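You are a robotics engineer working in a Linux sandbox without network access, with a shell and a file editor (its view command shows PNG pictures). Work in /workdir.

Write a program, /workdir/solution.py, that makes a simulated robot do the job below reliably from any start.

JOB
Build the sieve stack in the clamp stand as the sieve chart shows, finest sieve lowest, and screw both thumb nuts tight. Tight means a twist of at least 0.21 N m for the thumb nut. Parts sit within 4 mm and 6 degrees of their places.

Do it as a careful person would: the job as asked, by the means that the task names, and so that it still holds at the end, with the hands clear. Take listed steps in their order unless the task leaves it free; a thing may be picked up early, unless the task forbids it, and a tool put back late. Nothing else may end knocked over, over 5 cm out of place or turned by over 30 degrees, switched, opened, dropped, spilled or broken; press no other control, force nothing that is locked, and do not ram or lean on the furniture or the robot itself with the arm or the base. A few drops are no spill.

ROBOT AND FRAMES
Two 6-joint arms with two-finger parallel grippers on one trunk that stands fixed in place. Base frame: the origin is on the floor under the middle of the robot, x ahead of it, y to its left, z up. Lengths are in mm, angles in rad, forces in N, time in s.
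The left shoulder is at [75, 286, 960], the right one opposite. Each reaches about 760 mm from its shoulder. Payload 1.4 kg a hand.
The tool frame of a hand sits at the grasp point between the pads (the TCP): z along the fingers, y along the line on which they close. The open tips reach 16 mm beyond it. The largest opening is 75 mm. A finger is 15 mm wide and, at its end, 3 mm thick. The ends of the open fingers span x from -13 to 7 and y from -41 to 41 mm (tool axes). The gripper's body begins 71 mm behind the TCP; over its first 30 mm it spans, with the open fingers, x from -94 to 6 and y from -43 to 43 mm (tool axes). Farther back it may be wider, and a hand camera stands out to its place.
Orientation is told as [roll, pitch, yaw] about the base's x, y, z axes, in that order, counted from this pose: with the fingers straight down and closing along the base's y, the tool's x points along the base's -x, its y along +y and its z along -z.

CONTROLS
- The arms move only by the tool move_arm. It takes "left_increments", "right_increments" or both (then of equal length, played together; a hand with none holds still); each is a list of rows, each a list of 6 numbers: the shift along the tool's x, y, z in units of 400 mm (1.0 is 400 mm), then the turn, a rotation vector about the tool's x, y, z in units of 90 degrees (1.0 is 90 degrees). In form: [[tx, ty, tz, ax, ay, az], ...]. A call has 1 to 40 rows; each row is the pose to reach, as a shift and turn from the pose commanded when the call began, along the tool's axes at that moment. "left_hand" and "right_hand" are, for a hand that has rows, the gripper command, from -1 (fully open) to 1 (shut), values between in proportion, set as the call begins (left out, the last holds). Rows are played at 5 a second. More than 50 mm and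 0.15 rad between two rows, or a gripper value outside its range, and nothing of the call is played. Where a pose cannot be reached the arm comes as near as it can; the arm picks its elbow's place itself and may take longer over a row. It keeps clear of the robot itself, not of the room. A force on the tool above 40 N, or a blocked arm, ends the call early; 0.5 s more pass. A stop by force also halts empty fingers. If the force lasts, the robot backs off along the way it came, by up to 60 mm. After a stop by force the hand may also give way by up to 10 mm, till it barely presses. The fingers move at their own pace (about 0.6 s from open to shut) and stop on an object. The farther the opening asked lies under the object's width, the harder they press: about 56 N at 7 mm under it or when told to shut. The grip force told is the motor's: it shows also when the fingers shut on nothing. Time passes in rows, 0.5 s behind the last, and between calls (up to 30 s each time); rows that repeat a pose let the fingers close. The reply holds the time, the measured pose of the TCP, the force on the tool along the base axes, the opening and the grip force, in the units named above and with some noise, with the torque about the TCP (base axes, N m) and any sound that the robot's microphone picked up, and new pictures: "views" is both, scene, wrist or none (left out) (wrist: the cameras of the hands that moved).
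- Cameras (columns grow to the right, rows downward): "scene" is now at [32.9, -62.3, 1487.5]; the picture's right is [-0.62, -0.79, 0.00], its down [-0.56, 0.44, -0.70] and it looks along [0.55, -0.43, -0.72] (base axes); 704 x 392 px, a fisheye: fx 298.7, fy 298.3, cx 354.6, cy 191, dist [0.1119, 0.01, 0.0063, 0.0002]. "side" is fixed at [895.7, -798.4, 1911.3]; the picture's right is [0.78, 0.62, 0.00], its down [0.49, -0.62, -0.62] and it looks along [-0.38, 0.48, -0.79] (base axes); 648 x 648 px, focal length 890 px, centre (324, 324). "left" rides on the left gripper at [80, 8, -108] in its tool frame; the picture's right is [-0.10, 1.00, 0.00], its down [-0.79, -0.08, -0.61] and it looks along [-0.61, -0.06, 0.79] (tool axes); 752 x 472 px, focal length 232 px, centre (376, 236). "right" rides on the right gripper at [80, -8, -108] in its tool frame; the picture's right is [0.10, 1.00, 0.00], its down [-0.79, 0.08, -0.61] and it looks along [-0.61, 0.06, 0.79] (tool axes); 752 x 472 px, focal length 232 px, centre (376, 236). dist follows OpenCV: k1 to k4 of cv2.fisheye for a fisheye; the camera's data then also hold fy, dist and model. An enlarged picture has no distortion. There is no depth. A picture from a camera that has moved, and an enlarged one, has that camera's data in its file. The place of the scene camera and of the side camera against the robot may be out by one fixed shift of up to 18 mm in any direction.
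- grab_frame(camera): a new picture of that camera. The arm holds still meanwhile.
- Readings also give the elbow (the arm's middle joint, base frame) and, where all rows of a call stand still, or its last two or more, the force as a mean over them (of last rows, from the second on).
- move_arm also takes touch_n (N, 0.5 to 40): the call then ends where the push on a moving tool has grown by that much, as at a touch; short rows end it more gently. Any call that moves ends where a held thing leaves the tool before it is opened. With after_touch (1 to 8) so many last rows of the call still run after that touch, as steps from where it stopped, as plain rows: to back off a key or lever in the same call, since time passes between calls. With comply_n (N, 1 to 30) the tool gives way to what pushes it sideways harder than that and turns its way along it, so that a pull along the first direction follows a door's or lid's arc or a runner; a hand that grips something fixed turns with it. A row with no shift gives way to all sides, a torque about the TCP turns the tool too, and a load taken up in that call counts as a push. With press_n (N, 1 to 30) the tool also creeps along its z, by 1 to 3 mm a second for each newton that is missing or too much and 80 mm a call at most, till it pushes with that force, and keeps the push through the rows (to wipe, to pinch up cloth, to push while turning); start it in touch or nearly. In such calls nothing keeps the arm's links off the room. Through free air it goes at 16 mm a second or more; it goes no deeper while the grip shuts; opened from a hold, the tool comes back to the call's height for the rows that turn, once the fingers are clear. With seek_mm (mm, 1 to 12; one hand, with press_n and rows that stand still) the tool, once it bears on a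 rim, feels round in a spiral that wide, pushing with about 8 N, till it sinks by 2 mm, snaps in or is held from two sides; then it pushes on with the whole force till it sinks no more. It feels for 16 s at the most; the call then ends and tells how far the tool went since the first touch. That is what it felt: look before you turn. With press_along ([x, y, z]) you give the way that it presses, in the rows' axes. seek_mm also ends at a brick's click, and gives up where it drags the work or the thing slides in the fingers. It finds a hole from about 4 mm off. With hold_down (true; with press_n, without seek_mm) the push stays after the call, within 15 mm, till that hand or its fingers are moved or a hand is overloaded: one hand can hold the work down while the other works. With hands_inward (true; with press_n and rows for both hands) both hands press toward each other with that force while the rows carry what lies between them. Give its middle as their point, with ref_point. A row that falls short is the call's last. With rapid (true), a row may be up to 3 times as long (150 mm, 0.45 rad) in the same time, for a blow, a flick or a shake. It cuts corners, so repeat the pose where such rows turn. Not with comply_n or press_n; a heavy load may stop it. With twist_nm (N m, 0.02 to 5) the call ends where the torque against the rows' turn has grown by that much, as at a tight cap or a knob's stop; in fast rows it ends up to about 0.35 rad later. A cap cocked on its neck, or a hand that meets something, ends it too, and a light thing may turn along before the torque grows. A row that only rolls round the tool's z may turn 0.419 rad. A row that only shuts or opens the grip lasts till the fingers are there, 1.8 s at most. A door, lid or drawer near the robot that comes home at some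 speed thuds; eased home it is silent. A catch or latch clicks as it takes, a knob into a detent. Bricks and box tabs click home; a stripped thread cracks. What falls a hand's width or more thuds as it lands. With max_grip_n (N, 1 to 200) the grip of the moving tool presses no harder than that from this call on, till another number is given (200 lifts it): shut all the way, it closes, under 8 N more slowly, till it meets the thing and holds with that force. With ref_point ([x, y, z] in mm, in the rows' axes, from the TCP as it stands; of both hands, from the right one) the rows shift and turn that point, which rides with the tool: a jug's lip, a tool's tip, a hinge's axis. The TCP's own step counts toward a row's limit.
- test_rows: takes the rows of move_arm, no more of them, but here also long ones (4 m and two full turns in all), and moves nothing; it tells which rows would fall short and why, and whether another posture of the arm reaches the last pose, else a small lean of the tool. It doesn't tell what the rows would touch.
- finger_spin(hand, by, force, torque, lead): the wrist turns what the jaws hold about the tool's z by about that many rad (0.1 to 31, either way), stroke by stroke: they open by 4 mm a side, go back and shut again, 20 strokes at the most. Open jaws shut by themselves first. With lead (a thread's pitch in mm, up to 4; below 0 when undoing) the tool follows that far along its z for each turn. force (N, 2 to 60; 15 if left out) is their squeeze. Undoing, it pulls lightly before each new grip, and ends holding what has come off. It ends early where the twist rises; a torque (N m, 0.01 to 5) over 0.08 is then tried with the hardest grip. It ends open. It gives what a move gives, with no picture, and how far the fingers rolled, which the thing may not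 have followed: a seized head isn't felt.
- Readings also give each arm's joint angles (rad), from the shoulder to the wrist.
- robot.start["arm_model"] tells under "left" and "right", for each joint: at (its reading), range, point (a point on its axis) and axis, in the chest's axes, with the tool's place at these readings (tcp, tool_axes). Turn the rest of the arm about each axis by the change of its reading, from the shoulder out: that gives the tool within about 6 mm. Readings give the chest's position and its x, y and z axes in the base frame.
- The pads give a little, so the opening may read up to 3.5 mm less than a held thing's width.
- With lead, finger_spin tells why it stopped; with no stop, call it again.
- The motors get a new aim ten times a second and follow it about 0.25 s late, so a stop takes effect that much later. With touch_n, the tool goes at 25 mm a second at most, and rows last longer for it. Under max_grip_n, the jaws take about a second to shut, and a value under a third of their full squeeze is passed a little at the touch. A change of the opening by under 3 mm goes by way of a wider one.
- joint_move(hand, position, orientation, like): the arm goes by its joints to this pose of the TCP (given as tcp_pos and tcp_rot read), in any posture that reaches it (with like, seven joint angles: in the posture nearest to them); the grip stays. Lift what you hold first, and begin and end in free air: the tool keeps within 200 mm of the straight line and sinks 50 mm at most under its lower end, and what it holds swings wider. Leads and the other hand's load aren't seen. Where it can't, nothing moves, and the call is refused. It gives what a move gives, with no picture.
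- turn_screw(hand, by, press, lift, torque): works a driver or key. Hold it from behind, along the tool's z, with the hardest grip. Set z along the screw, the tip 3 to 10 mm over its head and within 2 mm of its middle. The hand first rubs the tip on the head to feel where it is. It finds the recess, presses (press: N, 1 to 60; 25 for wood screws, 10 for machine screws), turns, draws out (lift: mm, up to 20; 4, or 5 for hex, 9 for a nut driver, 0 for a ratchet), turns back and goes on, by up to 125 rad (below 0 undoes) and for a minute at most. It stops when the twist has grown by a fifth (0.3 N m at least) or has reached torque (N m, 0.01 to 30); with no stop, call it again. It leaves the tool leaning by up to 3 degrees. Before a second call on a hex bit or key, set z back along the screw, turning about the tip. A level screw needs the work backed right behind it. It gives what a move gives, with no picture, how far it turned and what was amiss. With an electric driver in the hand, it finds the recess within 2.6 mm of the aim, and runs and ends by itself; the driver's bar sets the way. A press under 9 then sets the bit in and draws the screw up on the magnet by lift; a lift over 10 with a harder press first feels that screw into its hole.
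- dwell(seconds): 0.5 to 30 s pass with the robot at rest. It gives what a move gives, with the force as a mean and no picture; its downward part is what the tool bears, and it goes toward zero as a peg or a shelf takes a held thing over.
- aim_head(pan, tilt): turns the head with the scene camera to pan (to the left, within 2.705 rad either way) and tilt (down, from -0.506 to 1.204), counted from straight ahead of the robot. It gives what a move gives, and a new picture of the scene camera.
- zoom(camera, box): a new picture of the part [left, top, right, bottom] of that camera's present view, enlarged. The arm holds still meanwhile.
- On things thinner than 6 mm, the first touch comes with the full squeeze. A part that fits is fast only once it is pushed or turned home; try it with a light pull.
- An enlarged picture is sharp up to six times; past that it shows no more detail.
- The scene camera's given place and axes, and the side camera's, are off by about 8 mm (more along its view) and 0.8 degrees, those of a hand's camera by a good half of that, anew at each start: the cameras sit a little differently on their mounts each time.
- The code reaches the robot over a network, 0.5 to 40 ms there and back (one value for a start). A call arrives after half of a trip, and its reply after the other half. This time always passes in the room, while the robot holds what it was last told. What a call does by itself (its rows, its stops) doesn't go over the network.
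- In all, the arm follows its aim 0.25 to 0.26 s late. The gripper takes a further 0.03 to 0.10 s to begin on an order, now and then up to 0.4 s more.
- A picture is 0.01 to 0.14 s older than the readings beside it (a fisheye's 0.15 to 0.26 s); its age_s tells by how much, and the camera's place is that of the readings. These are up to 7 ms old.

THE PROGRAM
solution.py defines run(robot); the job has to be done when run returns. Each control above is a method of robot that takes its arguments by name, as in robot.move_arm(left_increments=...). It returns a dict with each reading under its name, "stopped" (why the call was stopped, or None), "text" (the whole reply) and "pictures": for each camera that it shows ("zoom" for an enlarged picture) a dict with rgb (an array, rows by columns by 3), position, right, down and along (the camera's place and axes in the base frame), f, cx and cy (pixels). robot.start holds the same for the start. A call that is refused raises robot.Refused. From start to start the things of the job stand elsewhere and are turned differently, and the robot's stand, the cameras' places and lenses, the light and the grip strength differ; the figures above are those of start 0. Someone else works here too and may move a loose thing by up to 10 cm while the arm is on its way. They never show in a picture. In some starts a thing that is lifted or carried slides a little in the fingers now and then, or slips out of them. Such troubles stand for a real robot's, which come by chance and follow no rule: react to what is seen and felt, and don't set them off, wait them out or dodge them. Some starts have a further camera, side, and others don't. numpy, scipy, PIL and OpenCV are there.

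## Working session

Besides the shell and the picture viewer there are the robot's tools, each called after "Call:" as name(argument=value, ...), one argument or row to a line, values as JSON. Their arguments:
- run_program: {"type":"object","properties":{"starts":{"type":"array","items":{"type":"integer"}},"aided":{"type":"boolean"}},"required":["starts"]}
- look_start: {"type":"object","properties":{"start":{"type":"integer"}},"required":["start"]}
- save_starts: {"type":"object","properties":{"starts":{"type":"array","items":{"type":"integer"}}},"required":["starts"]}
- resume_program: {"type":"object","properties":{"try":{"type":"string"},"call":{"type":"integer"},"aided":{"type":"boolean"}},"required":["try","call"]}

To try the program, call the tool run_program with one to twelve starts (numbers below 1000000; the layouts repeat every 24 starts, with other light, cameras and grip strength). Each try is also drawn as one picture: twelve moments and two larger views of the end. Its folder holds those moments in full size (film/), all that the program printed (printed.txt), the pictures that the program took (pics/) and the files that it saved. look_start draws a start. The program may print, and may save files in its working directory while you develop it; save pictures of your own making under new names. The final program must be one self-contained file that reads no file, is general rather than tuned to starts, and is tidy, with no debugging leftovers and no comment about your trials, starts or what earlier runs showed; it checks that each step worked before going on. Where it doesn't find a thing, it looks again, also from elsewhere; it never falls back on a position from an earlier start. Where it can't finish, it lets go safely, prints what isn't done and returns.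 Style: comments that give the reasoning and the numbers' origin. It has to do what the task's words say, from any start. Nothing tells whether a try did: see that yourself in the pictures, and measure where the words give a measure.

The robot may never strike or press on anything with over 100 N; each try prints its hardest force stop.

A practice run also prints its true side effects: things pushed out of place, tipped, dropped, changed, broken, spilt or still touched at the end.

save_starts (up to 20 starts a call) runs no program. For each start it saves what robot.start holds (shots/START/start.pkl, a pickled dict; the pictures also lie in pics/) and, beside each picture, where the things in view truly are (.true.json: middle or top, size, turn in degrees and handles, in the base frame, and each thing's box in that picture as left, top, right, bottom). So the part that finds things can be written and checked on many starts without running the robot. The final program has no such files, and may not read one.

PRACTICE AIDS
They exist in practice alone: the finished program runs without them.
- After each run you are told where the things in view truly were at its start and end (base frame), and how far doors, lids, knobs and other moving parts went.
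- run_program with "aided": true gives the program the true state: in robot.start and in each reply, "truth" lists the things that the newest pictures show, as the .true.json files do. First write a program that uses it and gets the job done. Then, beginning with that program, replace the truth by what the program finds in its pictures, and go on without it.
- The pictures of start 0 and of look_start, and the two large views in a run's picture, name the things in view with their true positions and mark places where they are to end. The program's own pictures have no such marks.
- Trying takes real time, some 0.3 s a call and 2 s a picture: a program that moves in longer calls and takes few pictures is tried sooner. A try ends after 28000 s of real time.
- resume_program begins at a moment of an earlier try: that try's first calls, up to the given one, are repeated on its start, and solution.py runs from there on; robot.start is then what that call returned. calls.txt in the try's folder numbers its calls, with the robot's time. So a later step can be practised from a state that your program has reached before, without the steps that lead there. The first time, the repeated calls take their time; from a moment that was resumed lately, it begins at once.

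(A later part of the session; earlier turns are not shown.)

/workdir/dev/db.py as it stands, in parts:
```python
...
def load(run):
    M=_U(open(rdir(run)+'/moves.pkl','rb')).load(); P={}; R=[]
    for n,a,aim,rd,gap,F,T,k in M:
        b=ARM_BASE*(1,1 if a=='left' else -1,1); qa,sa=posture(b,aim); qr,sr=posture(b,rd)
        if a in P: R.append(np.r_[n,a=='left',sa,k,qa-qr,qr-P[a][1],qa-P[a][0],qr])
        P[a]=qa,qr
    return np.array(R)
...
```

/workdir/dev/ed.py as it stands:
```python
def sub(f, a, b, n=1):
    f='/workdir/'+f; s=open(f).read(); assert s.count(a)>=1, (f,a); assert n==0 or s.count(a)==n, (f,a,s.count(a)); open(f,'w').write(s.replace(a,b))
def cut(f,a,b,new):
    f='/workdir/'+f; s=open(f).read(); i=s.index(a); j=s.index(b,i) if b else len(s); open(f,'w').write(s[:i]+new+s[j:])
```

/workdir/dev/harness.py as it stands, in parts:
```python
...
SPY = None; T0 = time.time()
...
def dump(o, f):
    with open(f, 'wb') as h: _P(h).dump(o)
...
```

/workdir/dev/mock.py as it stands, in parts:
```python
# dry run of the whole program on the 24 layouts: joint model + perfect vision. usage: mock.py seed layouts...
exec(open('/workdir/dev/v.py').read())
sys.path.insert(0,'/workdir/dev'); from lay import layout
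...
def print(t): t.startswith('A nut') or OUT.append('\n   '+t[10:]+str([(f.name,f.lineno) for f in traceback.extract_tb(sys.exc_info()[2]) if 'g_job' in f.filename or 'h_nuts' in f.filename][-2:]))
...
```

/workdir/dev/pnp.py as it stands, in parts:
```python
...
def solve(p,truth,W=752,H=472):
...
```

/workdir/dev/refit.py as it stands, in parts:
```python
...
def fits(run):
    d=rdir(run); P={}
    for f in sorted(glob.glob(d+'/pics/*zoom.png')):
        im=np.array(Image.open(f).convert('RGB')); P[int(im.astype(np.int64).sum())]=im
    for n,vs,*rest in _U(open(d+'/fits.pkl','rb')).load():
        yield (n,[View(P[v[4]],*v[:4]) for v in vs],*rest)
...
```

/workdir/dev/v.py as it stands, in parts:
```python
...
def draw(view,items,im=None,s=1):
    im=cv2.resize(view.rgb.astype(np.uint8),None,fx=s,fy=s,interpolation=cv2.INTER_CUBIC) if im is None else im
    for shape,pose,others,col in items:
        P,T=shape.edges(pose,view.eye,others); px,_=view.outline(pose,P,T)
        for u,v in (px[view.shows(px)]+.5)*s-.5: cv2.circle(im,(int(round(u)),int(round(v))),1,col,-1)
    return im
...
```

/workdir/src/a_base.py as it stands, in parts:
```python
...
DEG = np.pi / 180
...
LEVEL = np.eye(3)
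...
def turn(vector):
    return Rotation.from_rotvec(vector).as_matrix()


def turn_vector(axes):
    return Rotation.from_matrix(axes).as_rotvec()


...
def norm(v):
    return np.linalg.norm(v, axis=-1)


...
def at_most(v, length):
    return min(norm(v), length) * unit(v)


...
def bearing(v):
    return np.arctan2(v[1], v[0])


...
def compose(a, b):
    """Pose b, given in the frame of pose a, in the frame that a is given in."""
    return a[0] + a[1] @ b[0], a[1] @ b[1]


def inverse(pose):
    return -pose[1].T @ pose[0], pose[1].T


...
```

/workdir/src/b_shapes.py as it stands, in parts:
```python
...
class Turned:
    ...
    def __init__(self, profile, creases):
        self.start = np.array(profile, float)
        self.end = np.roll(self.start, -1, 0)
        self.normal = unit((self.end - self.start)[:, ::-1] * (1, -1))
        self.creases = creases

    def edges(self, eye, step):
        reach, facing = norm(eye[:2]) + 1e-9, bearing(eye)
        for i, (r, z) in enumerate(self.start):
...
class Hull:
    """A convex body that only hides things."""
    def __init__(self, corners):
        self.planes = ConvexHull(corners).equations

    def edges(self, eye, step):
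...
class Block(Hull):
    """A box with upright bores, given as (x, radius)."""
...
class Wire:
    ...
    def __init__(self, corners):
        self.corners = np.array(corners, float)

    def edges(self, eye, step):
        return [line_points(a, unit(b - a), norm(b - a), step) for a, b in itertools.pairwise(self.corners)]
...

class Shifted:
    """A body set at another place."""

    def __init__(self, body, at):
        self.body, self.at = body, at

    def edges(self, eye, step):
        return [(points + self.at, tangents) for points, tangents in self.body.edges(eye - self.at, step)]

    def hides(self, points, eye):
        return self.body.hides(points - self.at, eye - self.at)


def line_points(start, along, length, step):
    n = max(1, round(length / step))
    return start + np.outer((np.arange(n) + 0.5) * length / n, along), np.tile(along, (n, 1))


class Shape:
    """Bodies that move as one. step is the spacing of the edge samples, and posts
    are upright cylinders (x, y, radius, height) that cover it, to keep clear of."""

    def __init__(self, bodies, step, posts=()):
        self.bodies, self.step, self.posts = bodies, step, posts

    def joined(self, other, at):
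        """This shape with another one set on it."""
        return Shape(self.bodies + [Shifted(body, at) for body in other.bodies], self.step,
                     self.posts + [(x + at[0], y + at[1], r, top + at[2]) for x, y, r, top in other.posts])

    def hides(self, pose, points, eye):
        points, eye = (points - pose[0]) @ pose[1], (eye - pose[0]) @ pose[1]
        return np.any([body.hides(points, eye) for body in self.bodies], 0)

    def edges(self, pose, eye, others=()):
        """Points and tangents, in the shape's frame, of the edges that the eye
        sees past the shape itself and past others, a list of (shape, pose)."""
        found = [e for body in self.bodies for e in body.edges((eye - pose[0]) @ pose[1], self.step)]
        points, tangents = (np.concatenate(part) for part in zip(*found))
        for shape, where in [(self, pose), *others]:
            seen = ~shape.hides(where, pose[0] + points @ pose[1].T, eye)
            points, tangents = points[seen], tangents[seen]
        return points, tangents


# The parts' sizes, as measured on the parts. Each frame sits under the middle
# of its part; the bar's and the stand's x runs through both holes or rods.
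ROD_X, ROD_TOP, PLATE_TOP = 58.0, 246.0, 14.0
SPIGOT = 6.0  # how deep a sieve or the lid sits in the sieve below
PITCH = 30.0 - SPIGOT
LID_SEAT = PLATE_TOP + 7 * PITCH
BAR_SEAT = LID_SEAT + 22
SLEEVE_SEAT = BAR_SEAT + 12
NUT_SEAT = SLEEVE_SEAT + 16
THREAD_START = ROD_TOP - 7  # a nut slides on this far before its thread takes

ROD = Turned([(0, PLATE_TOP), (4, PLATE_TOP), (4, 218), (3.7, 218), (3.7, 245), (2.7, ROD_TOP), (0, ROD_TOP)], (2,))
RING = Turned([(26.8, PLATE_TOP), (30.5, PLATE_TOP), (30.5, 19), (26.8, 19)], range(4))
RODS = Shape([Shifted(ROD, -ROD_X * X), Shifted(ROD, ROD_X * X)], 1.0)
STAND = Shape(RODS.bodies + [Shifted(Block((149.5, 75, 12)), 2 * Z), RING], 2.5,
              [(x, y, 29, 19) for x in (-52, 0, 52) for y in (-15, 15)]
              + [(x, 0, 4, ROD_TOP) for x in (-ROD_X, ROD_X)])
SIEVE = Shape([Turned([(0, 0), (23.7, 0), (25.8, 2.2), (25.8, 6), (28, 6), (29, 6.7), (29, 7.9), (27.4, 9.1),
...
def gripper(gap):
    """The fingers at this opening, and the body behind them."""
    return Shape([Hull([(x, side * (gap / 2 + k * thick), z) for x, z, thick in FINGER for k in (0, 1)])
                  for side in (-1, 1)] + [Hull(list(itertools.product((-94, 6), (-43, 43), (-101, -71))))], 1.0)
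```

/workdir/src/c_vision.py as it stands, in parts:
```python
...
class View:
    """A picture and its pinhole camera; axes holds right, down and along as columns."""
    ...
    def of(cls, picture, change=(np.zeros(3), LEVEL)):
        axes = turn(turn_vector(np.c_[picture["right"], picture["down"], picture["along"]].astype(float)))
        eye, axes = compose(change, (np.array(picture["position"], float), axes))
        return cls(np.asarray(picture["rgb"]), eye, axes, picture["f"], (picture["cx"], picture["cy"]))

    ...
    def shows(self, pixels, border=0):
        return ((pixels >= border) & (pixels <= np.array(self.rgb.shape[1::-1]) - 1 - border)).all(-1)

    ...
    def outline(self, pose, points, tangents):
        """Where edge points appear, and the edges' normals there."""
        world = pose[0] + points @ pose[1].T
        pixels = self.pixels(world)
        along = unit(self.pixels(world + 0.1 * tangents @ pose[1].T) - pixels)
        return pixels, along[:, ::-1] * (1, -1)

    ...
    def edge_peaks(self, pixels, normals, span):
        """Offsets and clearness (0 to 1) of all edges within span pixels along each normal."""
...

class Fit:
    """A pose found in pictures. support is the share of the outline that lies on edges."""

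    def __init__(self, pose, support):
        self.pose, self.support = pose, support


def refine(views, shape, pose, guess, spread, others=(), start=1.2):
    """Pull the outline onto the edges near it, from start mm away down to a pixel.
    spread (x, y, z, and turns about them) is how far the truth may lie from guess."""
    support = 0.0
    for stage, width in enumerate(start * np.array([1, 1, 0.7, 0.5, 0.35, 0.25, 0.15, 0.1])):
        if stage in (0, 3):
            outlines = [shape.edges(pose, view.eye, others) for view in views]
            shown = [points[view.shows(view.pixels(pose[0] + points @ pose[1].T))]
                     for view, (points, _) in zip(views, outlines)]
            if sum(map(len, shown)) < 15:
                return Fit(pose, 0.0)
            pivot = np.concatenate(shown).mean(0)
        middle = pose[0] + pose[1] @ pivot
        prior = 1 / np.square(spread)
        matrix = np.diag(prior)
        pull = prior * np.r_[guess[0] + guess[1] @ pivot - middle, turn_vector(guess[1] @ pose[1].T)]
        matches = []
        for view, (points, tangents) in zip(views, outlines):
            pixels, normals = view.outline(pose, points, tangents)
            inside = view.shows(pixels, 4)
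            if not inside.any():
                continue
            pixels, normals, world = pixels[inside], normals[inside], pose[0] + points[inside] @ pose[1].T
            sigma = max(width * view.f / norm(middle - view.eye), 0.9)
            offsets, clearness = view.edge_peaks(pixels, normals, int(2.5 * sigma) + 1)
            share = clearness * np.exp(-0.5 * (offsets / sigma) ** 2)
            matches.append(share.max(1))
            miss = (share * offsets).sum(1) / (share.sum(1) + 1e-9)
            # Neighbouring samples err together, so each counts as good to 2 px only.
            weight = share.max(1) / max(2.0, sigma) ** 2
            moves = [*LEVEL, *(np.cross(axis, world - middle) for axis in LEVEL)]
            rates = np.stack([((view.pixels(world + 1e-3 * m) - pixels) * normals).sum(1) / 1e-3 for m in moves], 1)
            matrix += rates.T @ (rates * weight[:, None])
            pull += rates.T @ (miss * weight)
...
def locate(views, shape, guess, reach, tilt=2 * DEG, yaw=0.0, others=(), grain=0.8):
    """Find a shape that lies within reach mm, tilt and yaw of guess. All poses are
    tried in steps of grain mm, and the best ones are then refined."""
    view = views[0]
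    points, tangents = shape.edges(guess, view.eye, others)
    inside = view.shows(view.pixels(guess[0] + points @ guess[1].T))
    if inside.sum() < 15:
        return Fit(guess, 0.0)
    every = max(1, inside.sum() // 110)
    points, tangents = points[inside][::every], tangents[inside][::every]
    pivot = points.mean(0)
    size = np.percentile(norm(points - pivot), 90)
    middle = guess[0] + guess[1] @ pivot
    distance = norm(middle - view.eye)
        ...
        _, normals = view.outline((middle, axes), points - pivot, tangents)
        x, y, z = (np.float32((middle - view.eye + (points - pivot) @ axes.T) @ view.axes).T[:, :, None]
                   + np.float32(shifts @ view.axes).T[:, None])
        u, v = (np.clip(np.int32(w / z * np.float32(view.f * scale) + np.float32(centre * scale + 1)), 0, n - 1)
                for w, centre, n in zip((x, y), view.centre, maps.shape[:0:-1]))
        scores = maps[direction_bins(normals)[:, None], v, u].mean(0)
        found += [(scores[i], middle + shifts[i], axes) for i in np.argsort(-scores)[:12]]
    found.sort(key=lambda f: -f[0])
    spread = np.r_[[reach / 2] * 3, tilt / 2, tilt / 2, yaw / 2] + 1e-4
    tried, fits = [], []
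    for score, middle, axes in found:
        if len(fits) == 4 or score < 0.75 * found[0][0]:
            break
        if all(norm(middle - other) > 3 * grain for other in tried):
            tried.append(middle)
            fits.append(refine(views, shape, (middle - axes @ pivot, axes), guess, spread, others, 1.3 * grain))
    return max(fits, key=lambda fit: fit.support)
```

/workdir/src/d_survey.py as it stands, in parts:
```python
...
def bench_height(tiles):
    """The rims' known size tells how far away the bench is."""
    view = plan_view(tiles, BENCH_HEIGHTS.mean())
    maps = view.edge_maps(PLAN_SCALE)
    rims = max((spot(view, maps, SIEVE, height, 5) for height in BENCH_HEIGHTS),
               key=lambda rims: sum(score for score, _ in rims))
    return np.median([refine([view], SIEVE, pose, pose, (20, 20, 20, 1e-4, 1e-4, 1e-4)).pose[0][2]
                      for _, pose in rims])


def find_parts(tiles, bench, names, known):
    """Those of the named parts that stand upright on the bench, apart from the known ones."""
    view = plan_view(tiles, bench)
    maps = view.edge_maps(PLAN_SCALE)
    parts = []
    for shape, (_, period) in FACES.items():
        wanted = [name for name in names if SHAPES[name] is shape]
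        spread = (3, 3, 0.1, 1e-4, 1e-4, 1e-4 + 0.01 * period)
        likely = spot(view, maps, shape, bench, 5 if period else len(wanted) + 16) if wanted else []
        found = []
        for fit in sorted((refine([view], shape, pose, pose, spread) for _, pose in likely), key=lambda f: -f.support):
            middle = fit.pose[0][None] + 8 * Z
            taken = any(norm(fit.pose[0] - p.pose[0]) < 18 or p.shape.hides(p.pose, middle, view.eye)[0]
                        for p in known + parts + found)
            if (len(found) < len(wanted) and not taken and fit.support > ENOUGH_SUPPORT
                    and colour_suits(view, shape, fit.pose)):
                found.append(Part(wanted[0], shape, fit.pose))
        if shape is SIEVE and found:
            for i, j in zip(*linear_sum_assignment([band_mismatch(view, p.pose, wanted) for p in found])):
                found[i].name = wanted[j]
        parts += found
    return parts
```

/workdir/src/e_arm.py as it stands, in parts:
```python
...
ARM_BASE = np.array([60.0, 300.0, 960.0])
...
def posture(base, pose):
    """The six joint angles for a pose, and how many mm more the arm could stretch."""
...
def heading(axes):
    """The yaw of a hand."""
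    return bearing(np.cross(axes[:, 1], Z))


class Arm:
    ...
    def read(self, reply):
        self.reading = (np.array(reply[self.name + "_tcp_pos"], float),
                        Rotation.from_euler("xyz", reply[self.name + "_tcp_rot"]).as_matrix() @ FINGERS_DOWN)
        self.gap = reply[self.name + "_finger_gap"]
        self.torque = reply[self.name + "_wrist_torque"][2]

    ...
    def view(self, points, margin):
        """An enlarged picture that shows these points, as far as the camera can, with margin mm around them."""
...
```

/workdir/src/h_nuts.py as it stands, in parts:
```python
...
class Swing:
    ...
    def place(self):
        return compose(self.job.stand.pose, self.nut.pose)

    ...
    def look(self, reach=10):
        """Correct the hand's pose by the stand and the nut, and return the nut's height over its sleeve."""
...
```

```bash
cd /workdir && cat > /tmp/e.py <<'E'
exec(open('/workdir/dev/ed.py').read())
cut('src/b_shapes.py','class Shifted:','def line_points','')
cut('src/b_shapes.py','class Shape:','# The parts\' sizes','''class Shape:
    """Bodies that move as one. step is the spacing of the edge samples, and posts are upright
    cylinders (x, y, radius, height) that cover it, to keep clear of. Each body has
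    its place in the shape's frame, and a play by which it may slide sideways from there."""

    def __init__(self, bodies, step, posts=(), places=0.0, plays=0.0):
        self.bodies, self.step, self.posts = bodies, step, posts
        self.places, self.plays = np.zeros((len(bodies), 3)) + places, np.zeros(len(bodies)) + plays

    def joined(self, other, at, play):
        """This shape with another one set on it."""
        return Shape(self.bodies + other.bodies, self.step,
                     self.posts + [(x + at[0], y + at[1], r, top + at[2]) for x, y, r, top in other.posts],
                     np.r_[self.places, other.places + at], np.r_[self.plays, other.plays + play])

    def hides(self, pose, points, eye):
        points, eye = (points - pose[0]) @ pose[1], (eye - pose[0]) @ pose[1]
        hidden = np.zeros(len(points), bool)
        for body, at in zip(self.bodies, self.places):
            # Only lines of sight that pass through the body's box need a closer look.
            ask = np.flatnonzero(~hidden & body.box.hides(points - at, eye - at))
            hidden[ask] = body.hides(points[ask] - at, eye - at)
        return hidden

    def edges(self, pose, eye, others=()):
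        """Points and tangents, in the shape's frame, and the bodies' numbers, of the edges
        that the eye sees past the shape itself and past others, a list of (shape, pose)."""
        found = [(points + at, tangents, np.full(len(points), number))
                 for number, (body, at) in enumerate(zip(self.bodies, self.places))
                 for points, tangents in body.edges((eye - pose[0]) @ pose[1] - at, self.step)]
        edges = [np.concatenate(column) for column in zip(*found)]
        for shape, where in [(self, pose), *others]:
            seen = ~shape.hides(where, pose[0] + edges[0] @ pose[1].T, eye)
            edges = [column[seen] for column in edges]
        return edges


''')
sub('src/b_shapes.py','''RODS = Shape([Shifted(ROD, -ROD_X * X), Shifted(ROD, ROD_X * X)], 1.0)
STAND = Shape(RODS.bodies + [Shifted(Block((149.5, 75, 12)), 2 * Z), RING], 2.5,
              [(x, y, 29, 19) for x in (-52, 0, 52) for y in (-15, 15)]
              + [(x, 0, 4, ROD_TOP) for x in (-ROD_X, ROD_X)])''','''STAND = Shape([ROD, ROD, Block((149.5, 75, 12)), RING], 2.5,
              [(x, y, 29, 19) for x in (-52, 0, 52) for y in (-15, 15)]
              + [(x, 0, 4, ROD_TOP) for x in (-ROD_X, ROD_X)], [-ROD_X * X, ROD_X * X, 2 * Z, 0 * Z])''')
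sub('src/b_shapes.py','''        self.creases = creases
''','''        self.creases = creases
        radius, top = self.start.max(0)
        self.box = Hull(list(itertools.product((-radius, radius), (-radius, radius), (self.start[0, 1], top))))
''')
sub('src/b_shapes.py','''        self.planes = ConvexHull(corners).equations
''','''        self.planes = np.unique(ConvexHull(corners).equations.round(6), axis=0)
        self.box = self
''')
sub('src/b_shapes.py','''        self.corners = np.array(corners, float)
''','''        self.corners = np.array(corners, float)
        self.box = self
''')
cut('src/c_vision.py','class Fit:','    inside = view.shows(view.pixels(guess[0]','''class Fit:
    """A pose found in a picture. support is the share of the outline that
    lies on edges, and slides tells how far each body lies from its place."""

    def __init__(self, pose, support, slides=None):
        self.pose, self.support, self.slides = pose, support, slides


def refine(view, shape, pose, guess, spread, others=(), start=1.2):
    """Pull the outline onto the edges near it, from start mm away down to a pixel.
    spread (x, y, z, and turns about them) is how far the truth may lie from guess."""
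    slides = np.zeros_like(shape.places)
    prior = 1 / np.square(np.r_[spread, np.repeat(shape.plays, 2)] + 1e-4)
    for stage, width in enumerate(start * np.array([1, 1, 0.7, 0.5, 0.35, 0.25, 0.15, 0.1])):
        if stage in (0, 3):
            edges = shape.edges(pose, view.eye, others)
            shown = view.shows(view.pixels(pose[0] + edges[0] @ pose[1].T), 4)
            if shown.sum() < 15:
                return Fit(pose, 0.0)
            points, tangents, owners = (column[shown] for column in edges)
            pivot = points.mean(0)
        middle, world = pose[0] + pose[1] @ pivot, pose[0] + (points + slides[owners]) @ pose[1].T
        pixels, normals = view.outline(pose, points + slides[owners], tangents)
        sigma = max(width * view.f / norm(middle - view.eye), 0.9)
        offsets, clearness = view.edge_peaks(pixels, normals, int(2.5 * sigma) + 1)
        share = clearness * np.exp(-0.5 * (offsets / sigma) ** 2)
        miss = (share * offsets).sum(1) / (share.sum(1) + 1e-9)
        # Neighbouring samples err together, so each counts as good to 2 px only.
        weight = share.max(1) / max(2.0, sigma) ** 2
        moves = [*LEVEL, *(np.cross(axis, world - middle) for axis in LEVEL)]
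        rates = np.stack([((view.pixels(world + 1e-3 * m) - pixels) * normals).sum(1) / 1e-3 for m in moves], 1)
        sliding = np.eye(len(slides))[owners, :, None] * (rates[:, :3] @ pose[1])[:, None, :2]
        rates = np.c_[rates, sliding.reshape(len(rates), -1)]
        lack = np.r_[guess[0] + guess[1] @ pivot - middle, turn_vector(guess[1] @ pose[1].T), -slides[:, :2].ravel()]
        step = np.linalg.solve(np.diag(prior) + rates.T @ (rates * weight[:, None]),
                               prior * lack + rates.T @ (miss * weight))
        axes = turn(step[3:6]) @ pose[1]
        pose = middle + step[:3] - axes @ pivot, axes
        slides[:, :2] += step[6:].reshape(-1, 2)
    return Fit(pose, share.max(1).mean(), slides)


def locate(view, shape, guess, reach, tilt=2 * DEG, yaw=0.0, others=(), grain=0.8):
    """Find a shape that lies within reach mm, tilt and yaw of guess. All poses are
    tried in steps of grain mm, and the best ones are then refined."""
    points, tangents, _ = shape.edges(guess, view.eye, others)
''')
sub('src/c_vision.py','yaw / 2] + 1e-4','yaw / 2]')
sub('src/c_vision.py','refine(views, shape, (middle','refine(view, shape, (middle')
sub('src/d_survey.py','refine([view]','refine(view',2)
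sub('src/d_survey.py','points, tangents = shape.edges','points, tangents, _ = shape.edges')
sub('src/d_survey.py','(20, 20, 20, 1e-4, 1e-4, 1e-4)','(20, 20, 20, 0, 0, 0)')
sub('src/d_survey.py','(3, 3, 0.1, 1e-4, 1e-4, 1e-4 + 0.01 * period)','(3, 3, 0.1, 0, 0, 0.01 * period)')
sub('dev/v.py','P,T=shape.edges','P,T,_=shape.edges')
E
python3 /tmp/e.py
# convert the old fits into a neutral dataset with the old sources
cat > dev/conv.py <<'E'
# converts fits.pkl of runs made with src_old3 into a neutral dataset data/RUN.pkl
import sys,glob,json,pickle,os
from PIL import Image
for _f in sorted(glob.glob('/workdir/src_old3/*.py')): exec(compile(open(_f).read(),_f,'exec'))
G=globals(); SPY=None
class _U(pickle.Unpickler):
    def persistent_load(s,k): return G[k]
NM=('SIEVE','LID','BAR','SLEEVE','NUT','STAND','FINGERTIPS','RODS')
def bname(b):
    if isinstance(b,Block): return 'BAR' if b.bores else None
    if isinstance(b,Turned): return next((k for k in NM[:5] if isinstance(G[k].bodies[0],Turned) and G[k].bodies[0].start.shape==b.start.shape and np.allclose(G[k].bodies[0].start,b.start)),None)
def desc(s):
    for k in NM:
        if G[k] is s: return k
    if type(s.bodies[0]) is Hull:
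        P=s.bodies[1].planes; return ('GRIPPER',2*P[np.argmin(P[:,1]),3])
    return ('ASM',[(bname(b.body),b.at) for b in s.bodies if isinstance(b,Shifted) and bname(b.body)])
os.makedirs('/workdir/data',exist_ok=True)
for run in sys.argv[1:]:
    d='/workdir/runs/'+run; P={}
    for f in sorted(glob.glob(d+'/pics/*zoom.png')): P[int(np.array(Image.open(f).convert('RGB')).astype(np.int64).sum())]=f
    out=[]
    for n,vs,shape,guess,reach,tilt,yaw,others,grain,fit in _U(open(d+'/fits.pkl','rb')).load():
        v=vs[0]; out.append(dict(n=n,file=P[v[4]],cam=v[:4],close=(P[vs[1][4]],vs[1][:4]) if len(vs)>1 else None,shape=desc(shape),guess=guess,reach=reach,tilt=tilt,yaw=yaw,others=[(desc(s),p) for s,p in others],grain=grain,pose=fit.pose,support=fit.support))
    pickle.dump(out,open(f'/workdir/data/{run}.pkl','wb')); print(run,len(out))
E
ls runs/*/fits.pkl; python3 dev/conv.py 030_start51 030_start60 031_start51 031_start54
```

```text
runs/015_start0/fits.pkl
runs/016_start0/fits.pkl
runs/017_start0/fits.pkl
runs/018_start0/fits.pkl
runs/019_start0/fits.pkl
runs/020_start0/fits.pkl
runs/021_start4/fits.pkl
runs/022_start0/fits.pkl
runs/023_start0/fits.pkl
runs/024_start0/fits.pkl
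runs/025_start0/fits.pkl
runs/026_start0/fits.pkl
runs/027_start0/fits.pkl
runs/028_start0/fits.pkl
runs/029_start0/fits.pkl
runs/030_start51/fits.pkl
runs/030_start60/fits.pkl
runs/031_start51/fits.pkl
runs/031_start54/fits.pkl
runs/032_start0/fits.pkl
runs/033_start0/fits.pkl
030_start51 104
030_start60 142
031_start51 498
031_start54 200
```

```bash
cd /workdir && (python3 dev/conv.py 020_start0 021_start4 025_start0 028_start0 2>&1 | tail -4); cat > dev/ds.py <<'E'
# neutral dataset access: D(run) -> list of dicts; view(d), shp(desc), oth(d)
exec(open('/workdir/dev/v.py').read())
G=globals()
def D(run): return pickle.load(open(f'/workdir/data/{run}.pkl','rb'))
def view(d): return View(np.array(Image.open(d['file']).convert('RGB')),*d['cam'])
def kind(d): return d['shape'] if isinstance(d['shape'],str) else d['shape'][0]
def shp(s,play=0.8):
    if isinstance(s,str): return G[s]
    if s[0]=='GRIPPER': return gripper(abs(s[1]))
    S=STAND
    for k,at in s[1]: S=S.joined(G[k],at,play)
    return S
def oth(d): return [(shp(s),p) for s,p in d['others']]
def told(d):
    j=json.load(open(d['file'][:-4]+'.json')); return np.array(j['position'],float),turn(turn_vector(np.c_[j['right'],j['down'],j['along']].astype(float)))
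def err(d,pose):
    """offset and turn (deg) from the told camera to the camera in the job's frame, at a point 130 mm ahead"""
    cam=compose(compose(d['guess'],inverse(pose)),d['cam'][:2]); t=told(d)
    return (t[0]+130*t[1][:,2])-(cam[0]+130*cam[1][:,2]),turn_vector(cam[1]@t[1].T)/DEG
E
cat > /tmp/a.py <<'E'
exec(open('/workdir/dev/ds.py').read())
np.set_printoptions(precision=1)
run=sys.argv[1]; a,b=int(sys.argv[2]),int(sys.argv[3]); play=float(sys.argv[4]); places=[]
for d in D(run):
    if kind(d)!='ASM' or not a<=d['n']<=b: continue
    parts=d['shape'][1]; places+= [at for k,at in parts[len(places):]]
    S=shp(('ASM',[(k,at) for (k,_),at in zip(parts,places)]),play); v=view(d); t0=time.time()
    f=locate(v,S,d['guess'],d['reach'],d['tilt'],d['yaw'],oth(d),d['grain'])
    if f.support>.4: places=list((S.places+f.slides)[4:])
    o,s=err(d,d['pose']); o2,s2=err(d,f.pose)
    print(d['n'],d['reach'],f"{d['support']:.2f}>{f.support:.2f}",f"az{bearing(v.axes[:,2])/DEG:4.0f}",s,'>',s2,o2,'top',(d['guess'][1]@places[min(6,len(places)-1)])[:2],'bar',(d['guess'][1]@places[8])[:2] if len(places)>8 else '',f'{time.time()-t0:.1f}')
E
python3 /tmp/a.py 031_start51 255 700 0.8 | sed -E 's/ +/ /g; s/\[ /[/g'
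```

```text
020_start0 134
021_start4 0
025_start0 81
028_start0 44
257 7 0.58>0.70 az -26 [0.6 -3.2 1.5] > [0.8 -3. 2.2] [14.1 -6.9 -18.8] top [1.6 -0.8] bar 0.7
261 12 0.68>0.75 az -24 [0.7 -3.2 1.7] > [0.8 -3.1 1.8] [15.8 -5.6 -19. ] top [1.8 -0.9] bar 0.9
276 20 0.60>0.64 az 29 [-0.7 -1.7 1.1] > [-0.7 -1.4 1.7] [16. 3.2 -13.2] top [1.1 -0.2] bar 1.3
279 7 0.54>0.67 az 29 [-0.7 -1.1 -0.5] > [-0.7 -1. 0.8] [15.6 1.3 -14.4] top [1.6 -1. ] bar 0.7
281 7 0.51>0.69 az 29 [-0.8 -1. 0. ] > [-0.8 -0.9 0.7] [15.6 2.1 -12.7] top [1.6 -1.1] bar 0.7
284 7 0.56>0.71 az 29 [-0.8 -1. -0.7] > [-0.9 -0.9 0.6] [14.3 3.4 -12.8] top [1.9 -0.9] bar 0.7
287 12 0.60>0.67 az 28 [-0.6 -1.8 1.2] > [-0.6 -1.5 1.2] [14.6 6.2 -12.5] top [2.1 -0.8] bar 0.8
302 20 0.57>0.63 az 36 [-0.5 -1.8 1.4] > [-0.6 -1.6 1.4] [14.7 5.4 -12.4] top [1.3 -1. ] bar 1.3
305 7 0.56>0.64 az 34 [-0.8 -0.9 0.6] > [-0.8 -0.9 0.1] [15.8 2.1 -13.4] top [1.8 -0.8] bar 0.6
308 7 0.54>0.61 az 35 [-0.6 -0.8 -0.7] > [-0.6 -0.8 0.6] [14.9 2.7 -11.9] top [2. -0.9] bar 0.6
310 7 0.54>0.65 az 34 [-0.7 -0.8 -0.3] > [-0.7 -0.9 -0. ] [15.6 3. -12.8] top [1.7 -1. ] bar 0.6
312 7 0.52>0.63 az 35 [-0.7 -0.7 -1.9] > [-0.5 -1. 0.2] [14.5 3.8 -11.9] top [1.8 -1.1] bar 0.6
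317 25 0.60>0.71 az 35 [-0.4 -0.7 1.2] > [-0.5 -0.6 1.2] [10.7 8.4 -7.8] top [2.1 -1.3] bar 1.3
329 30 0.47>0.47 az 94 [1.9 -2.1 1.4] > [1.4 0.7 4.1] [0.5 6.6 -8.1] top [2.7 -1.3] bar 1.6
331 10 0.58>0.70 az 94 [0.6 -1. 3. ] > [0.1 -0.7 1.1] [3. 1.5 -7.2] top [2.6 -1.5] bar 0.5
333 10 0.57>0.70 az 95 [0.2 -0.7 4.2] > [-0.1 -0.5 1.3] [2.9 0.7 -5.9] top [2.7 -1.6] bar 0.6
335 10 0.45>0.75 az 95 [0.8 -1. 4.4] > [-0.4 -0.4 1.3] [3.2 -0.1 -7.2] top [2.4 -2.5] bar 0.5
338 7 0.52>0.61 az 95 [-0.3 -0.3 3.2] > [-0.3 -0.2 2.1] [1.6 -0.9 -7.4] top [3.5 -2.7] bar 0.3
343 7 0.42>0.72 az 95 [-0.3 0.2 3.1] > [-0.3 -0.3 1.2] [1.7 -1.1 -7. ] top [3. -2.6] bar 0.3
344 27 0.44>0.50 az 95 [4.1 2.5 1.8] > [3.3 0.3 1.4] [0.7 4.8 -4.7] top [2.8 -2.6] bar 1.6
349 7 0.39>0.70 az 94 [3. 1.6 1.5] > [-0.2 -0.4 1.3] [1.8 0.4 -7.7] top [2.9 -2.8] bar 0.6
350 27 0.43>0.65 az 94 [-0.1 0.8 1.4] > [0.2 -0.3 1.3] [1.6 1.3 -7.7] top [2.9 -2.8] bar 1.7
353 7 0.38>0.73 az 94 [1.5 0.8 1.6] > [-0.3 -0.2 1.3] [1.7 -0.1 -5.8] top [2.9 -3. ] bar 0.5
354 27 0.41>0.69 az 95 [1.9 1.7 1.5] > [-0.4 -0.2 1.2] [1.6 -0.1 -5.7] top [3. -3.] bar 1.6
382 45 0.69>0.68 az -2 [0.1 -2.7 0.6] > [0.1 -2.6 0.2] [16.9 -4. -18.8] top [3. -2.9] bar 1.6
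383 12 0.68>0.70 az -3 [0.2 -2.6 1.2] > [0.3 -2.7 1.6] [17.9 0.7 -18.4] top [3.1 -2. ] bar 0.8
386 45 0.54>0.61 az 5 [-0. -0.6 2.5] > [-0.7 -0.9 1.3] [16.6 5.7 -13. ] top [3.2 -1.5] bar 1.8
387 12 0.63>0.65 az 6 [-0.7 -1.1 1.5] > [-0.6 -1.2 1.9] [17.9 7.7 -11.6] top [3.3 -1.5] bar 0.8
390 25 0.61>0.47 az 37 [-0.2 -1.1 1. ] > [-0.6 -0.5 -1.6] [21.5 6.5 -11.9] top [2.7 -1.2] bar 1.2
402 30 0.51>0.57 az 94 [0.2 -0.7 2.3] > [0.6 -1. 0.7] [3.9 3.6 -6.9] top [2.3 -1.1] bar 1.8
404 10 0.58>0.69 az 95 [0.1 -0.7 2.8] > [-0.4 -0.4 1.3] [2.7 1.1 -6.5] top [2.6 -1.1] bar 0.7
406 10 0.54>0.72 az 95 [-0.7 -0.2 3.5] > [-0.2 -0.4 1.4] [2.4 0.1 -6.2] top [2.8 -1.2] bar 0.7
408 10 0.47>0.76 az 95 [-0.2 -0.4 1.4] > [-0.4 -0.4 1.3] [2.8 -0.5 -7.2] top [2.5 -2.1] bar 0.5
411 7 0.41>0.72 az 95 [-0.4 0.5 1.5] > [-0.4 -0.3 1.3] [2.2 -1.4 -7.2] top [2.9 -2.4] bar 0.2
412 27 0.44>0.73 az 95 [-0.9 0.5 1.5] > [-0.3 -0.3 1.3] [2.1 -1. -7.2] top [2.9 -2.4] bar 1.3
416 7 0.40>0.74 az 94 [-0.8 0.3 1.4] > [-0.3 -0.2 1.1] [0.5 0.4 -6.2] top [2.9 -2.3] bar 0.5
417 27 0.40>0.53 az 94 [1.1 0. 3.4] > [3.8 0.5 1.3] [-0.8 7.5 -3.8] top [2.6 -2. ] bar 1.5
445 45 0.70>0.57 az -2 [0.2 -2.6 0.7] > [0. 2.3 0.9] [10.6 -2.2 -33.2] top [2.5 -2. ] bar 1.3
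446 12 0.69>0.71 az -2 [0.2 -2.6 1.2] > [0.2 -2.7 1.3] [18.2 -0.6 -18.4] top [2.5 -2. ] bar 0.6
449 45 0.63>0.62 az 5 [-0.8 -1.1 0.8] > [-0.7 -1.1 1.2] [17.3 5.2 -11.7] top [2.6 -1.6] bar 1.7
450 12 0.64>0.66 az 4 [-0.7 -1.2 0.7] > [-0.7 -1.1 1.7] [18. 6.8 -11.5] top [2.6 -1.2] bar 0.7
466 20 0.66>0.68 az -32 [0.6 -3.7 1.1] > [0.7 -2.9 0.9] [13.3 -3.4 -18.3] top [2.3 -0.8] bar 2.7
469 7 0.58>0.68 az -32 [0.8 -3.1 1.7] > [0.8 -3. 1.1] [12.7 -6.2 -17.9] top [2.1 -0.5] bar 0.7
471 7 0.61>0.68 az -32 [0.9 -2.7 1.5] > [0.8 -2.8 1.4] [11.4 -7.8 -17.2] top [1.9 -0.5] bar 0.7
474 7 0.63>0.69 az -32 [0.9 -2.7 1.6] > [0.8 -2.7 1.5] [12.1 -7. -17.6] top [1.8 -0.5] bar 0.7
476 7 0.61>0.69 az -32 [1. -2.9 1.5] > [1. -2.9 1.3] [12.5 -6.1 -17.5] top [1.8 -0.4] bar 0.6
481 25 0.57>0.76 az -32 [0.7 -3. 3.5] > [0.8 -2.7 2.2] [17.3 -7.4 -20.3] top [1.9 -0.3] bar 1.2
492 30 0.61>0.70 az -91 [0.2 -4.5 -0.2] > [1.7 -3.7 1.2] [8.8 -3.5 -13.1] top [2.3 -0.2] bar 2.0
494 10 0.64>0.72 az -91 [1.6 -3.6 1.5] > [1.2 -3.9 1.8] [8.6 -3.6 -12.7] top [2.6 -0.4] bar 0.8
496 10 0.59>0.69 az -91 [0.8 -4. -2.1] > [1.7 -3.5 1.6] [8.5 -2.4 -12.6] top [2.4 0. ] bar 0.8
498 10 0.50>0.61 az -92 [1.4 -3.7 -0.8] > [1.1 -3.9 0.4] [10.2 -4.4 -13.1] top [1.4 0.3] bar 0.4
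501 7 0.52>0.70 az -92 [2. -3.5 0.1] > [1.7 -3.6 1.6] [9.1 -5.2 -12.7] top [2.6 0.4] bar 0.3
507 7 0.51>0.76 az -92 [2. -3.7 0.1] > [1.6 -3.7 1.6] [8.6 -5.2 -12. ] top [2.8 0.6] bar 0.3
511 7 0.41>0.75 az -92 [3.3 -2.7 1.4] > [1.6 -3.7 1.6] [8.7 -5. -11.8] top [2.8 0.7] bar 0.3
512 27 0.42>0.69 az -92 [-0.6 -2.9 0.8] > [1.4 -3.6 1.6] [8.7 -4.8 -11.5] top [2.9 0.7] bar 1.6
518 7 0.41>0.56 az -92 [-0.6 -3. 0.6] > [-0.1 -3.5 1.7] [7.2 -11.3 -13.4] top [2.8 0.7] bar 0.3
519 27 0.43>0.73 az -92 [3.3 -3.2 0.5] > [1.4 -3.7 1.8] [7.7 -7. -12.3] top [2.9 0.7] bar 1.5
523 7 0.41>0.73 az -92 [3. -3. 0.5] > [1.6 -3.6 1.7] [8.4 -6.3 -11.1] top [2.9 0.8] bar 0.3
524 27 0.43>0.73 az -92 [0.9 -3.2 0.1] > [1.5 -3.6 1.7] [8.2 -6.3 -11. ] top [2.9 0.8] bar 1.6
527 7 0.47>0.75 az -92 [2.5 -3.5 0.2] > [1.6 -3.6 1.8] [7.6 -7.5 -11.2] top [2.8 1. ] bar 0.3
533 7 0.44>0.75 az -93 [3.3 -3.4 1.6] > [1.5 -3.8 1.9] [7.9 -6.7 -11.9] top [2.9 1.1] bar 0.2
535 7 0.40>0.74 az -93 [3.9 -3. 1.6] > [1.6 -3.6 2. ] [7.8 -7. -11.4] top [2.9 1.1] bar 0.2
536 27 0.50>0.78 az -93 [2.5 -3.3 0.4] > [1.5 -3.6 1.9] [7.8 -7. -11.3] top [2.9 1.1] bar 1.4
542 7 0.49>0.75 az -92 [1.9 -3.5 0.3] > [1.6 -3.6 1.8] [8.4 -5.9 -11. ] top [2.9 1.4] bar 0.2
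545 7 0.46>0.74 az -92 [1.7 -3.5 1.7] > [1.6 -3.7 1.7] [9.2 -5.1 -11.4] top [2.9 1.3] bar 0.2
555 7 0.62>0.75 az -92 [1.3 -3.6 -0.4] > [1.5 -3.5 1.8] [8.3 -6.4 -10.9] top [2.8 0.7] bar 0.3
558 12 0.66>0.76 az -95 [1.7 -4.1 -0.7] > [1.7 -4. 0.3] [12.7 -7.1 -8. ] top [2.8 0.6] bar 0.3
560 12 0.63>0.76 az-100 [2.3 -4.1 -0.7] > [2.3 -3.9 0.2] [13.9 -6. -10.1] top [2.9 0.6] bar 0.6
574 20 0.56>0.60 az 42 [-0.3 -1.8 1.8] > [-0.6 -1.2 1.8] [11.3 4.3 -14.8] top [2.9 -0.2] bar [1.4 -2.9] 2.3
577 7 0.48>0.66 az 41 [-1.3 -0.6 1. ] > [-0.8 -0.8 1.6] [10.2 1.9 -15.3] top [3. -0.4] bar [1.7 -2.8] 0.5
581 7 0.49>0.66 az 41 [-1.5 -0.4 0.9] > [-0.9 -0.7 1.5] [9.5 2.7 -13.9] top [2.9 -0.4] bar [1.9 -2.6] 0.5
590 7 0.45>0.48 az 41 [-2.6 -0.1 4.5] > [-4.2 0.7 2.4] [5.5 -2.9 -16.2] top [3.5 0.3] bar [2.6 -2.1] 0.5
593 12 0.57>0.63 az 45 [-0.4 -1.3 1.8] > [-0.7 -0.9 1.7] [8.8 5.1 -14.2] top [3.2 -0.2] bar [2.7 -2.3] 0.7
606 20 0.51>0.54 az -28 [1.8 -1.3 3. ] > [2.2 0. 2.7] [12.6 -0.6 -24.5] top [2.7 -0.6] bar [2.6 -0.1] 2.4
609 7 0.51>0.67 az -28 [0.7 -3.4 0.3] > [1.5 -2.6 1.2] [14.6 -7. -20.2] top [2.5 -0.7] bar [1.5 0.2] 0.5
612 7 0.52>0.72 az -28 [0.7 -3.4 0.5] > [1.3 -2.7 1.3] [14.4 -8.6 -19.5] top [2.3 -0.6] bar [1.3 0.4] 0.5
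615 7 0.49>0.70 az -28 [0.8 -3.5 0.8] > [1.1 -2.8 1.2] [14.3 -8.8 -19.4] top [2.5 -0.6] bar [1.3 0.4] 0.5
619 7 0.52>0.73 az -28 [0.4 -3.2 0.1] > [1.3 -2.7 1.2] [14.8 -7.6 -19. ] top [2.4 -0.7] bar [1.4 0.3] 0.5
622 7 0.49>0.71 az -28 [0.4 -3.4 0.3] > [1.1 -2.8 1.2] [14.7 -8.7 -19.6] top [2.6 -0.7] bar [1.3 0.4] 0.5
625 7 0.51>0.70 az -28 [0.6 -3.3 0.2] > [1.3 -2.8 1.1] [14.9 -7.1 -18.9] top [2.5 -0.7] bar [1.4 0.3] 0.5
631 7 0.49>0.72 az -28 [0.2 -3. -0.3] > [1.2 -2.9 1.1] [15.6 -7.4 -20.1] top [2.6 -0.7] bar [1.5 0.3] 0.5
633 7 0.48>0.72 az -26 [1.4 -3.5 1.3] > [1.2 -2.8 1.1] [15. -7.6 -19.7] top [2.7 -0.8] bar [1.5 0.3] 0.5
639 7 0.52>0.73 az -28 [0.6 -3.4 0.2] > [1.3 -2.7 1.1] [15.2 -6.9 -19.6] top [2.6 -0.8] bar [1.6 0.2] 0.5
644 7 0.50>0.71 az -28 [0.5 -3.1 0.4] > [1.1 -2.7 1.2] [14.4 -8.8 -19.1] top [2.7 -0.8] bar [1.5 0.3] 0.5
648 7 0.52>0.71 az -28 [0.6 -3.4 0.3] > [1.3 -2.8 1.1] [14.6 -6.8 -20. ] top [2.7 -0.9] bar [1.6 0.2] 0.5
653 7 0.50>0.72 az -28 [0.7 -3.5 0.3] > [1.4 -2.6 1.2] [14.6 -7.1 -19. ] top [2.7 -0.9] bar [1.6 0.2] 0.5
657 7 0.51>0.72 az -28 [0.5 -3.1 0.2] > [1.3 -2.7 1.3] [14.1 -8.4 -19.5] top [2.6 -0.9] bar [1.6 0.2] 0.5
665 7 0.39>0.40 az -28 [3.3 -1.6 -4.6] > [3.9 -3.5 -4.1] [6.9 -6. -20.3] top [2.6 -0.9] bar [1.6 0.2] 0.5
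666 27 0.38>0.44 az -28 [6.1 -0. 0.1] > [4.7 -0.1 -0.2] [6.2 -2.1 -19. ] top [2.9 -1.8] bar [0.5 -1.3] 1.5
693 45 0.65>0.67 az -2 [-0. -2.1 0.1] > [0.1 -2.2 0.5] [16.2 -2.7 -19.2] top [3.1 -1.4] bar [0.1 -1.3] 1.7
694 12 0.67>0.69 az 1 [0. -2.4 -0.3] > [0.1 -2.3 0.6] [15.9 -2.4 -19.2] top [3.1 -1.2] bar [-0.3 -1.4] 0.8
697 45 0.61>0.63 az 5 [-0.9 -1.1 1.2] > [-0.7 -0.9 1.4] [17. 5.6 -12.6] top [3.3 -1.1] bar [-0.9 -1.4] 1.7
698 12 0.63>0.66 az 5 [-0.9 -1. 1.8] > [-0.7 -1.1 1.5] [15.8 6. -11.8] top [3.5 -1.1] bar [-1.5 -1.3] 0.7
```

```bash
cd /workdir
cat > /tmp/a.py <<'E'
exec(open('/workdir/dev/ds.py').read())
np.set_printoptions(precision=1)
for run in ('030_start51','030_start60','031_start51','031_start54'):
    M=pickle.load(open(f'/workdir/runs/{run}/moves.pkl','rb')); rows={'left':[],'right':[]}
    for d in D(run):
        held=any(s[0]=='ASM' or s=='STAND' for s,_ in d['others']) and len(d['others'])==2 and d['reach'] in (3,6,14)
        if kind(d) in('FINGERTIPS','RODS') or held or d['support']<.55 or d['reach']>12: continue
        m=[x for x in M if x[0]<d['n']][-1]; side=1 if m[1]=='left' else -1
        q=posture(ARM_BASE*(1,side,1),m[3])[0]; o,s=err(d,d['pose'])
        rows[m[1]].append((kind(d) in('ASM','STAND'),*s,*(s@turn(Z*q[0])),*(s@turn(Z*heading(m[3][1]))),*o,*(o@turn(Z*q[0])),*q))
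    for h,r in rows.items():
        r=np.array(r)
        if len(r)<8: continue
        print(run,h,len(r),'turn mean',r[:,1:4].mean(0),'sd base',r[:,1:3].std(0),'plane',r[:,4:6].std(0),'heading',r[:,7:9].std(0),'yaw',r[r[:,0]>0,3].std().round(1),'| off',r[:,10:13].mean(0),r[:,10:13].std(0),r[:,13:15].std(0))
E
python3 /tmp/a.py | sed -E 's/ +/ /g; s/\[ /[/g'
```

```text
030_start51 left 35 turn mean [0.8 -2.6 0.5] sd base [0.5 0.3] plane [0.2 0.3] heading [0.7 0.4] yaw 0.6 | off [13.5 -6.8 -18.5] [2.4 2.5 0.9] [2.2 5.6]
030_start51 right 11 turn mean [-0.7 -1. 0.6] sd base [0.3 0.4] plane [0.3 0.4] heading [0.3 0.4] yaw 0.6 | off [16.4 1.8 -12.8] [2.4 1.9 1.4] [2.5 4.6]
030_start60 left 18 turn mean [6.5 -1. -1.3] sd base [0.6 1. ] plane [0.4 1.2] heading [0.5 1.1] yaw 0.5 | off [-21.6 16.3 4.5] [1.3 1. 2.3] [1.9 5.2]
030_start60 right 17 turn mean [-4.5 0.8 4.8] sd base [0.5 0.5] plane [0.6 0.9] heading [0.6 0.6] yaw 0.7 | off [-15.3 18.8 4.7] [2.7 4.2 1. ] [8.4 3.2]
031_start51 left 66 turn mean [0.9 -2.7 1.1] sd base [0.5 0.5] plane [0.4 0.7] heading [1.1 1.2] yaw 1.0 | off [14.5 -6.4 -17.8] [2.5 2.9 3. ] [2.8 6.6]
031_start51 right 53 turn mean [-0.7 -0.9 1.2] sd base [0.3 0.4] plane [0.4 0.4] heading [0.3 0.5] yaw 0.9 | off [13.4 4.5 -12.3] [5.4 3.1 2.8] [4.3 6.3]
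031_start54 left 20 turn mean [0.3 1.1 -0.9] sd base [0.4 0.8] plane [0.4 0.7] heading [1.1 0.5] yaw 1.4 | off [-6.2 5.9 -18.9] [2.8 4.3 1.9] [3.5 5.1]
031_start54 right 40 turn mean [0.7 -0.5 -1.7] sd base [0.5 0.5] plane [0.5 0.4] heading [0.6 0.5] yaw 0.8 | off [-1.9 4.2 -17.1] [3.2 2.7 1.4] [2.7 2.4]
```

```bash
cd /workdir && cat > dev/mkbench.py <<'E'
# builds data/bench_RUN.pkl: a sample of fits with reference poses from an expensive search
exec(open('/workdir/dev/ds.py').read())
rng=np.random.default_rng(0)
for run in sys.argv[1:]:
    out=[]; places=[]; lastturn={}; L=D(run); M=pickle.load(open(f'/workdir/runs/{run}/moves.pkl','rb')); seen=Counter()
    for d in L:
        k=kind(d)
        if k in('FINGERTIPS','RODS'): continue
        key=(k,d['reach'],d['n']//90); seen[key]+=1
        if seen[key]>1 and d['support']>.5 or seen[key]>2 or d['support']<.3: continue
        S=shp(d['shape']); v=view(d); O=oth(d); g=0.8 if k in('ASM','STAND') else .45*S.step
        if k=='ASM' and len(places): S.places[:len(places)]=places[:len(S.places)]
        best=refine(v,S,d['pose'],d['pose'],(5,5,5,.03,.03,.03*(d['yaw']>0)),O)
        for it in range(3):
            f=locate(v,S,best.pose,6,3*DEG,3*DEG*(d['yaw']>0),O,g*(1,1.25,.9)[it])
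            if f.support>best.support: best=f
            if best.slides is not None and best.support>.5: S.places=S.places+best.slides; best.slides=0*best.slides
        if k=='ASM' and best.support>.55: places=S.places.copy()
        out.append(d|dict(ref=best.pose,refsup=best.support,places=S.places,run=run))
    pickle.dump(out,open(f'/workdir/data/bench_{run}.pkl','wb')); print(run,len(out),[(d['n'],kind(d),round(d['refsup'],2)) for d in out if d['refsup']<.5])
E
(timeout 560 python3 dev/mkbench.py 031_start51 > /tmp/o1 2>&1 &) ; timeout 560 python3 dev/mkbench.py 031_start54 030_start60; sleep 60; cat /tmp/o1
```

```text
031_start54 67 [(59, 'SIEVE', np.float64(0.48)), (183, 'SIEVE', np.float64(0.49)), (240, 'SIEVE', np.float64(0.49))]
030_start60 46 [(306, 'SIEVE', np.float64(0.43)), (368, 'SIEVE', np.float64(0.45)), (396, 'SIEVE', np.float64(0.43))]
```

```bash
cd /workdir && sleep 100; cat /tmp/o1; ls data; ps aux | grep mkbench | head -3; cat > dev/bench.py <<'E'
# dev/bench.py PART(0/1) [kinds]: locate from perturbed guesses
exec(open('/workdir/dev/ds.py').read())
if os.environ.get('X'): exec(open(os.environ['X']).read())
B=[d for f in sorted(glob.glob('/workdir/data/bench_*')) for d in pickle.load(open(f,'rb'))]
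def one(i):
    d=B[i]; k=kind(d); rng=np.random.default_rng(i+1000*int(os.environ.get('S',0)))
    S=shp(d['shape']); v=view(d); O=oth(d); ref=d['ref']; r=d['reach']
    if k=='ASM': S.places=d['places'].copy(); S.places[4:,:2]+=np.cumsum(rng.normal(0,.15,(len(S.places)-4,2)),0)
    P=S.edges(ref,v.eye,O)[0]; P=P[v.shows(v.pixels(ref[0]+P@ref[1].T))]; c=P.mean(0)
    held=k not in('ASM','STAND') and d['tilt']>.9*r*DEG
    a=rng.normal(0,(r/3 if held else .3+r/45),3).clip(-8,8)*DEG*(1,1,(d['yaw']>0)*(.3 if held else 1)); R=turn(a)@ref[1]
    g=ref[0]+ref[1]@c+at_most(rng.normal(0,r/3.5,3),.85*r)-R@c,R
    t0=time.process_time(); f=fit_for(d,k,held,v,S,g,O); dt=time.process_time()-t0
    e=f.pose[0]+f.pose[1]@c-ref[0]-ref[1]@c; ea=norm(turn_vector(f.pose[1]@ref[1].T)[:2])/DEG
    return d['run'][-2:],d['n'],k,r,d['refsup'],f.support,norm(e),ea,dt
if 'fit_for' not in G:
    def fit_for(d,k,held,v,S,g,O): return locate(v,S,g,d['reach'],d['tilt'],d['yaw'],O,d['grain'])
import multiprocessing as mp
cv2.setNumThreads(1)
I=[i for i,d in enumerate(B) if d['refsup']>.42 and (kind(d)!='ASM' or d['refsup']>.55) and (len(sys.argv)<2 or kind(d) in sys.argv[1:])]
with mp.Pool(2) as p: Rr=p.map(one,I,1)
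bad=[x for x in Rr if x[5]<x[4]-.05 and (x[6]>1.2 or x[7]>1.5)]
print(len(Rr),'bad',len(bad),'time',round(sum(x[8] for x in Rr)),'mean loss',round(np.mean([x[4]-x[5] for x in Rr]),3),'min support',np.sort([x[5] for x in Rr])[:4])
print('; '.join(f'{x[0]}:{x[1]} {x[2]} r{x[3]} {x[4]:.2f}>{x[5]:.2f} {x[6]:.1f}mm {x[7]:.1f}d' for x in bad[:24]))
E
```

```text
031_start51 139 [(666, 'ASM', np.float64(0.5))]
020_start0.pkl
021_start4.pkl
025_start0.pkl
028_start0.pkl
030_start51.pkl
030_start60.pkl
031_start51.pkl
031_start54.pkl
bench_030_start60.pkl
bench_031_start51.pkl
bench_031_start54.pkl
agent     6337  0.0  0.0   4320  2656 ?        S    19:50   0:00 grep mkbench
```

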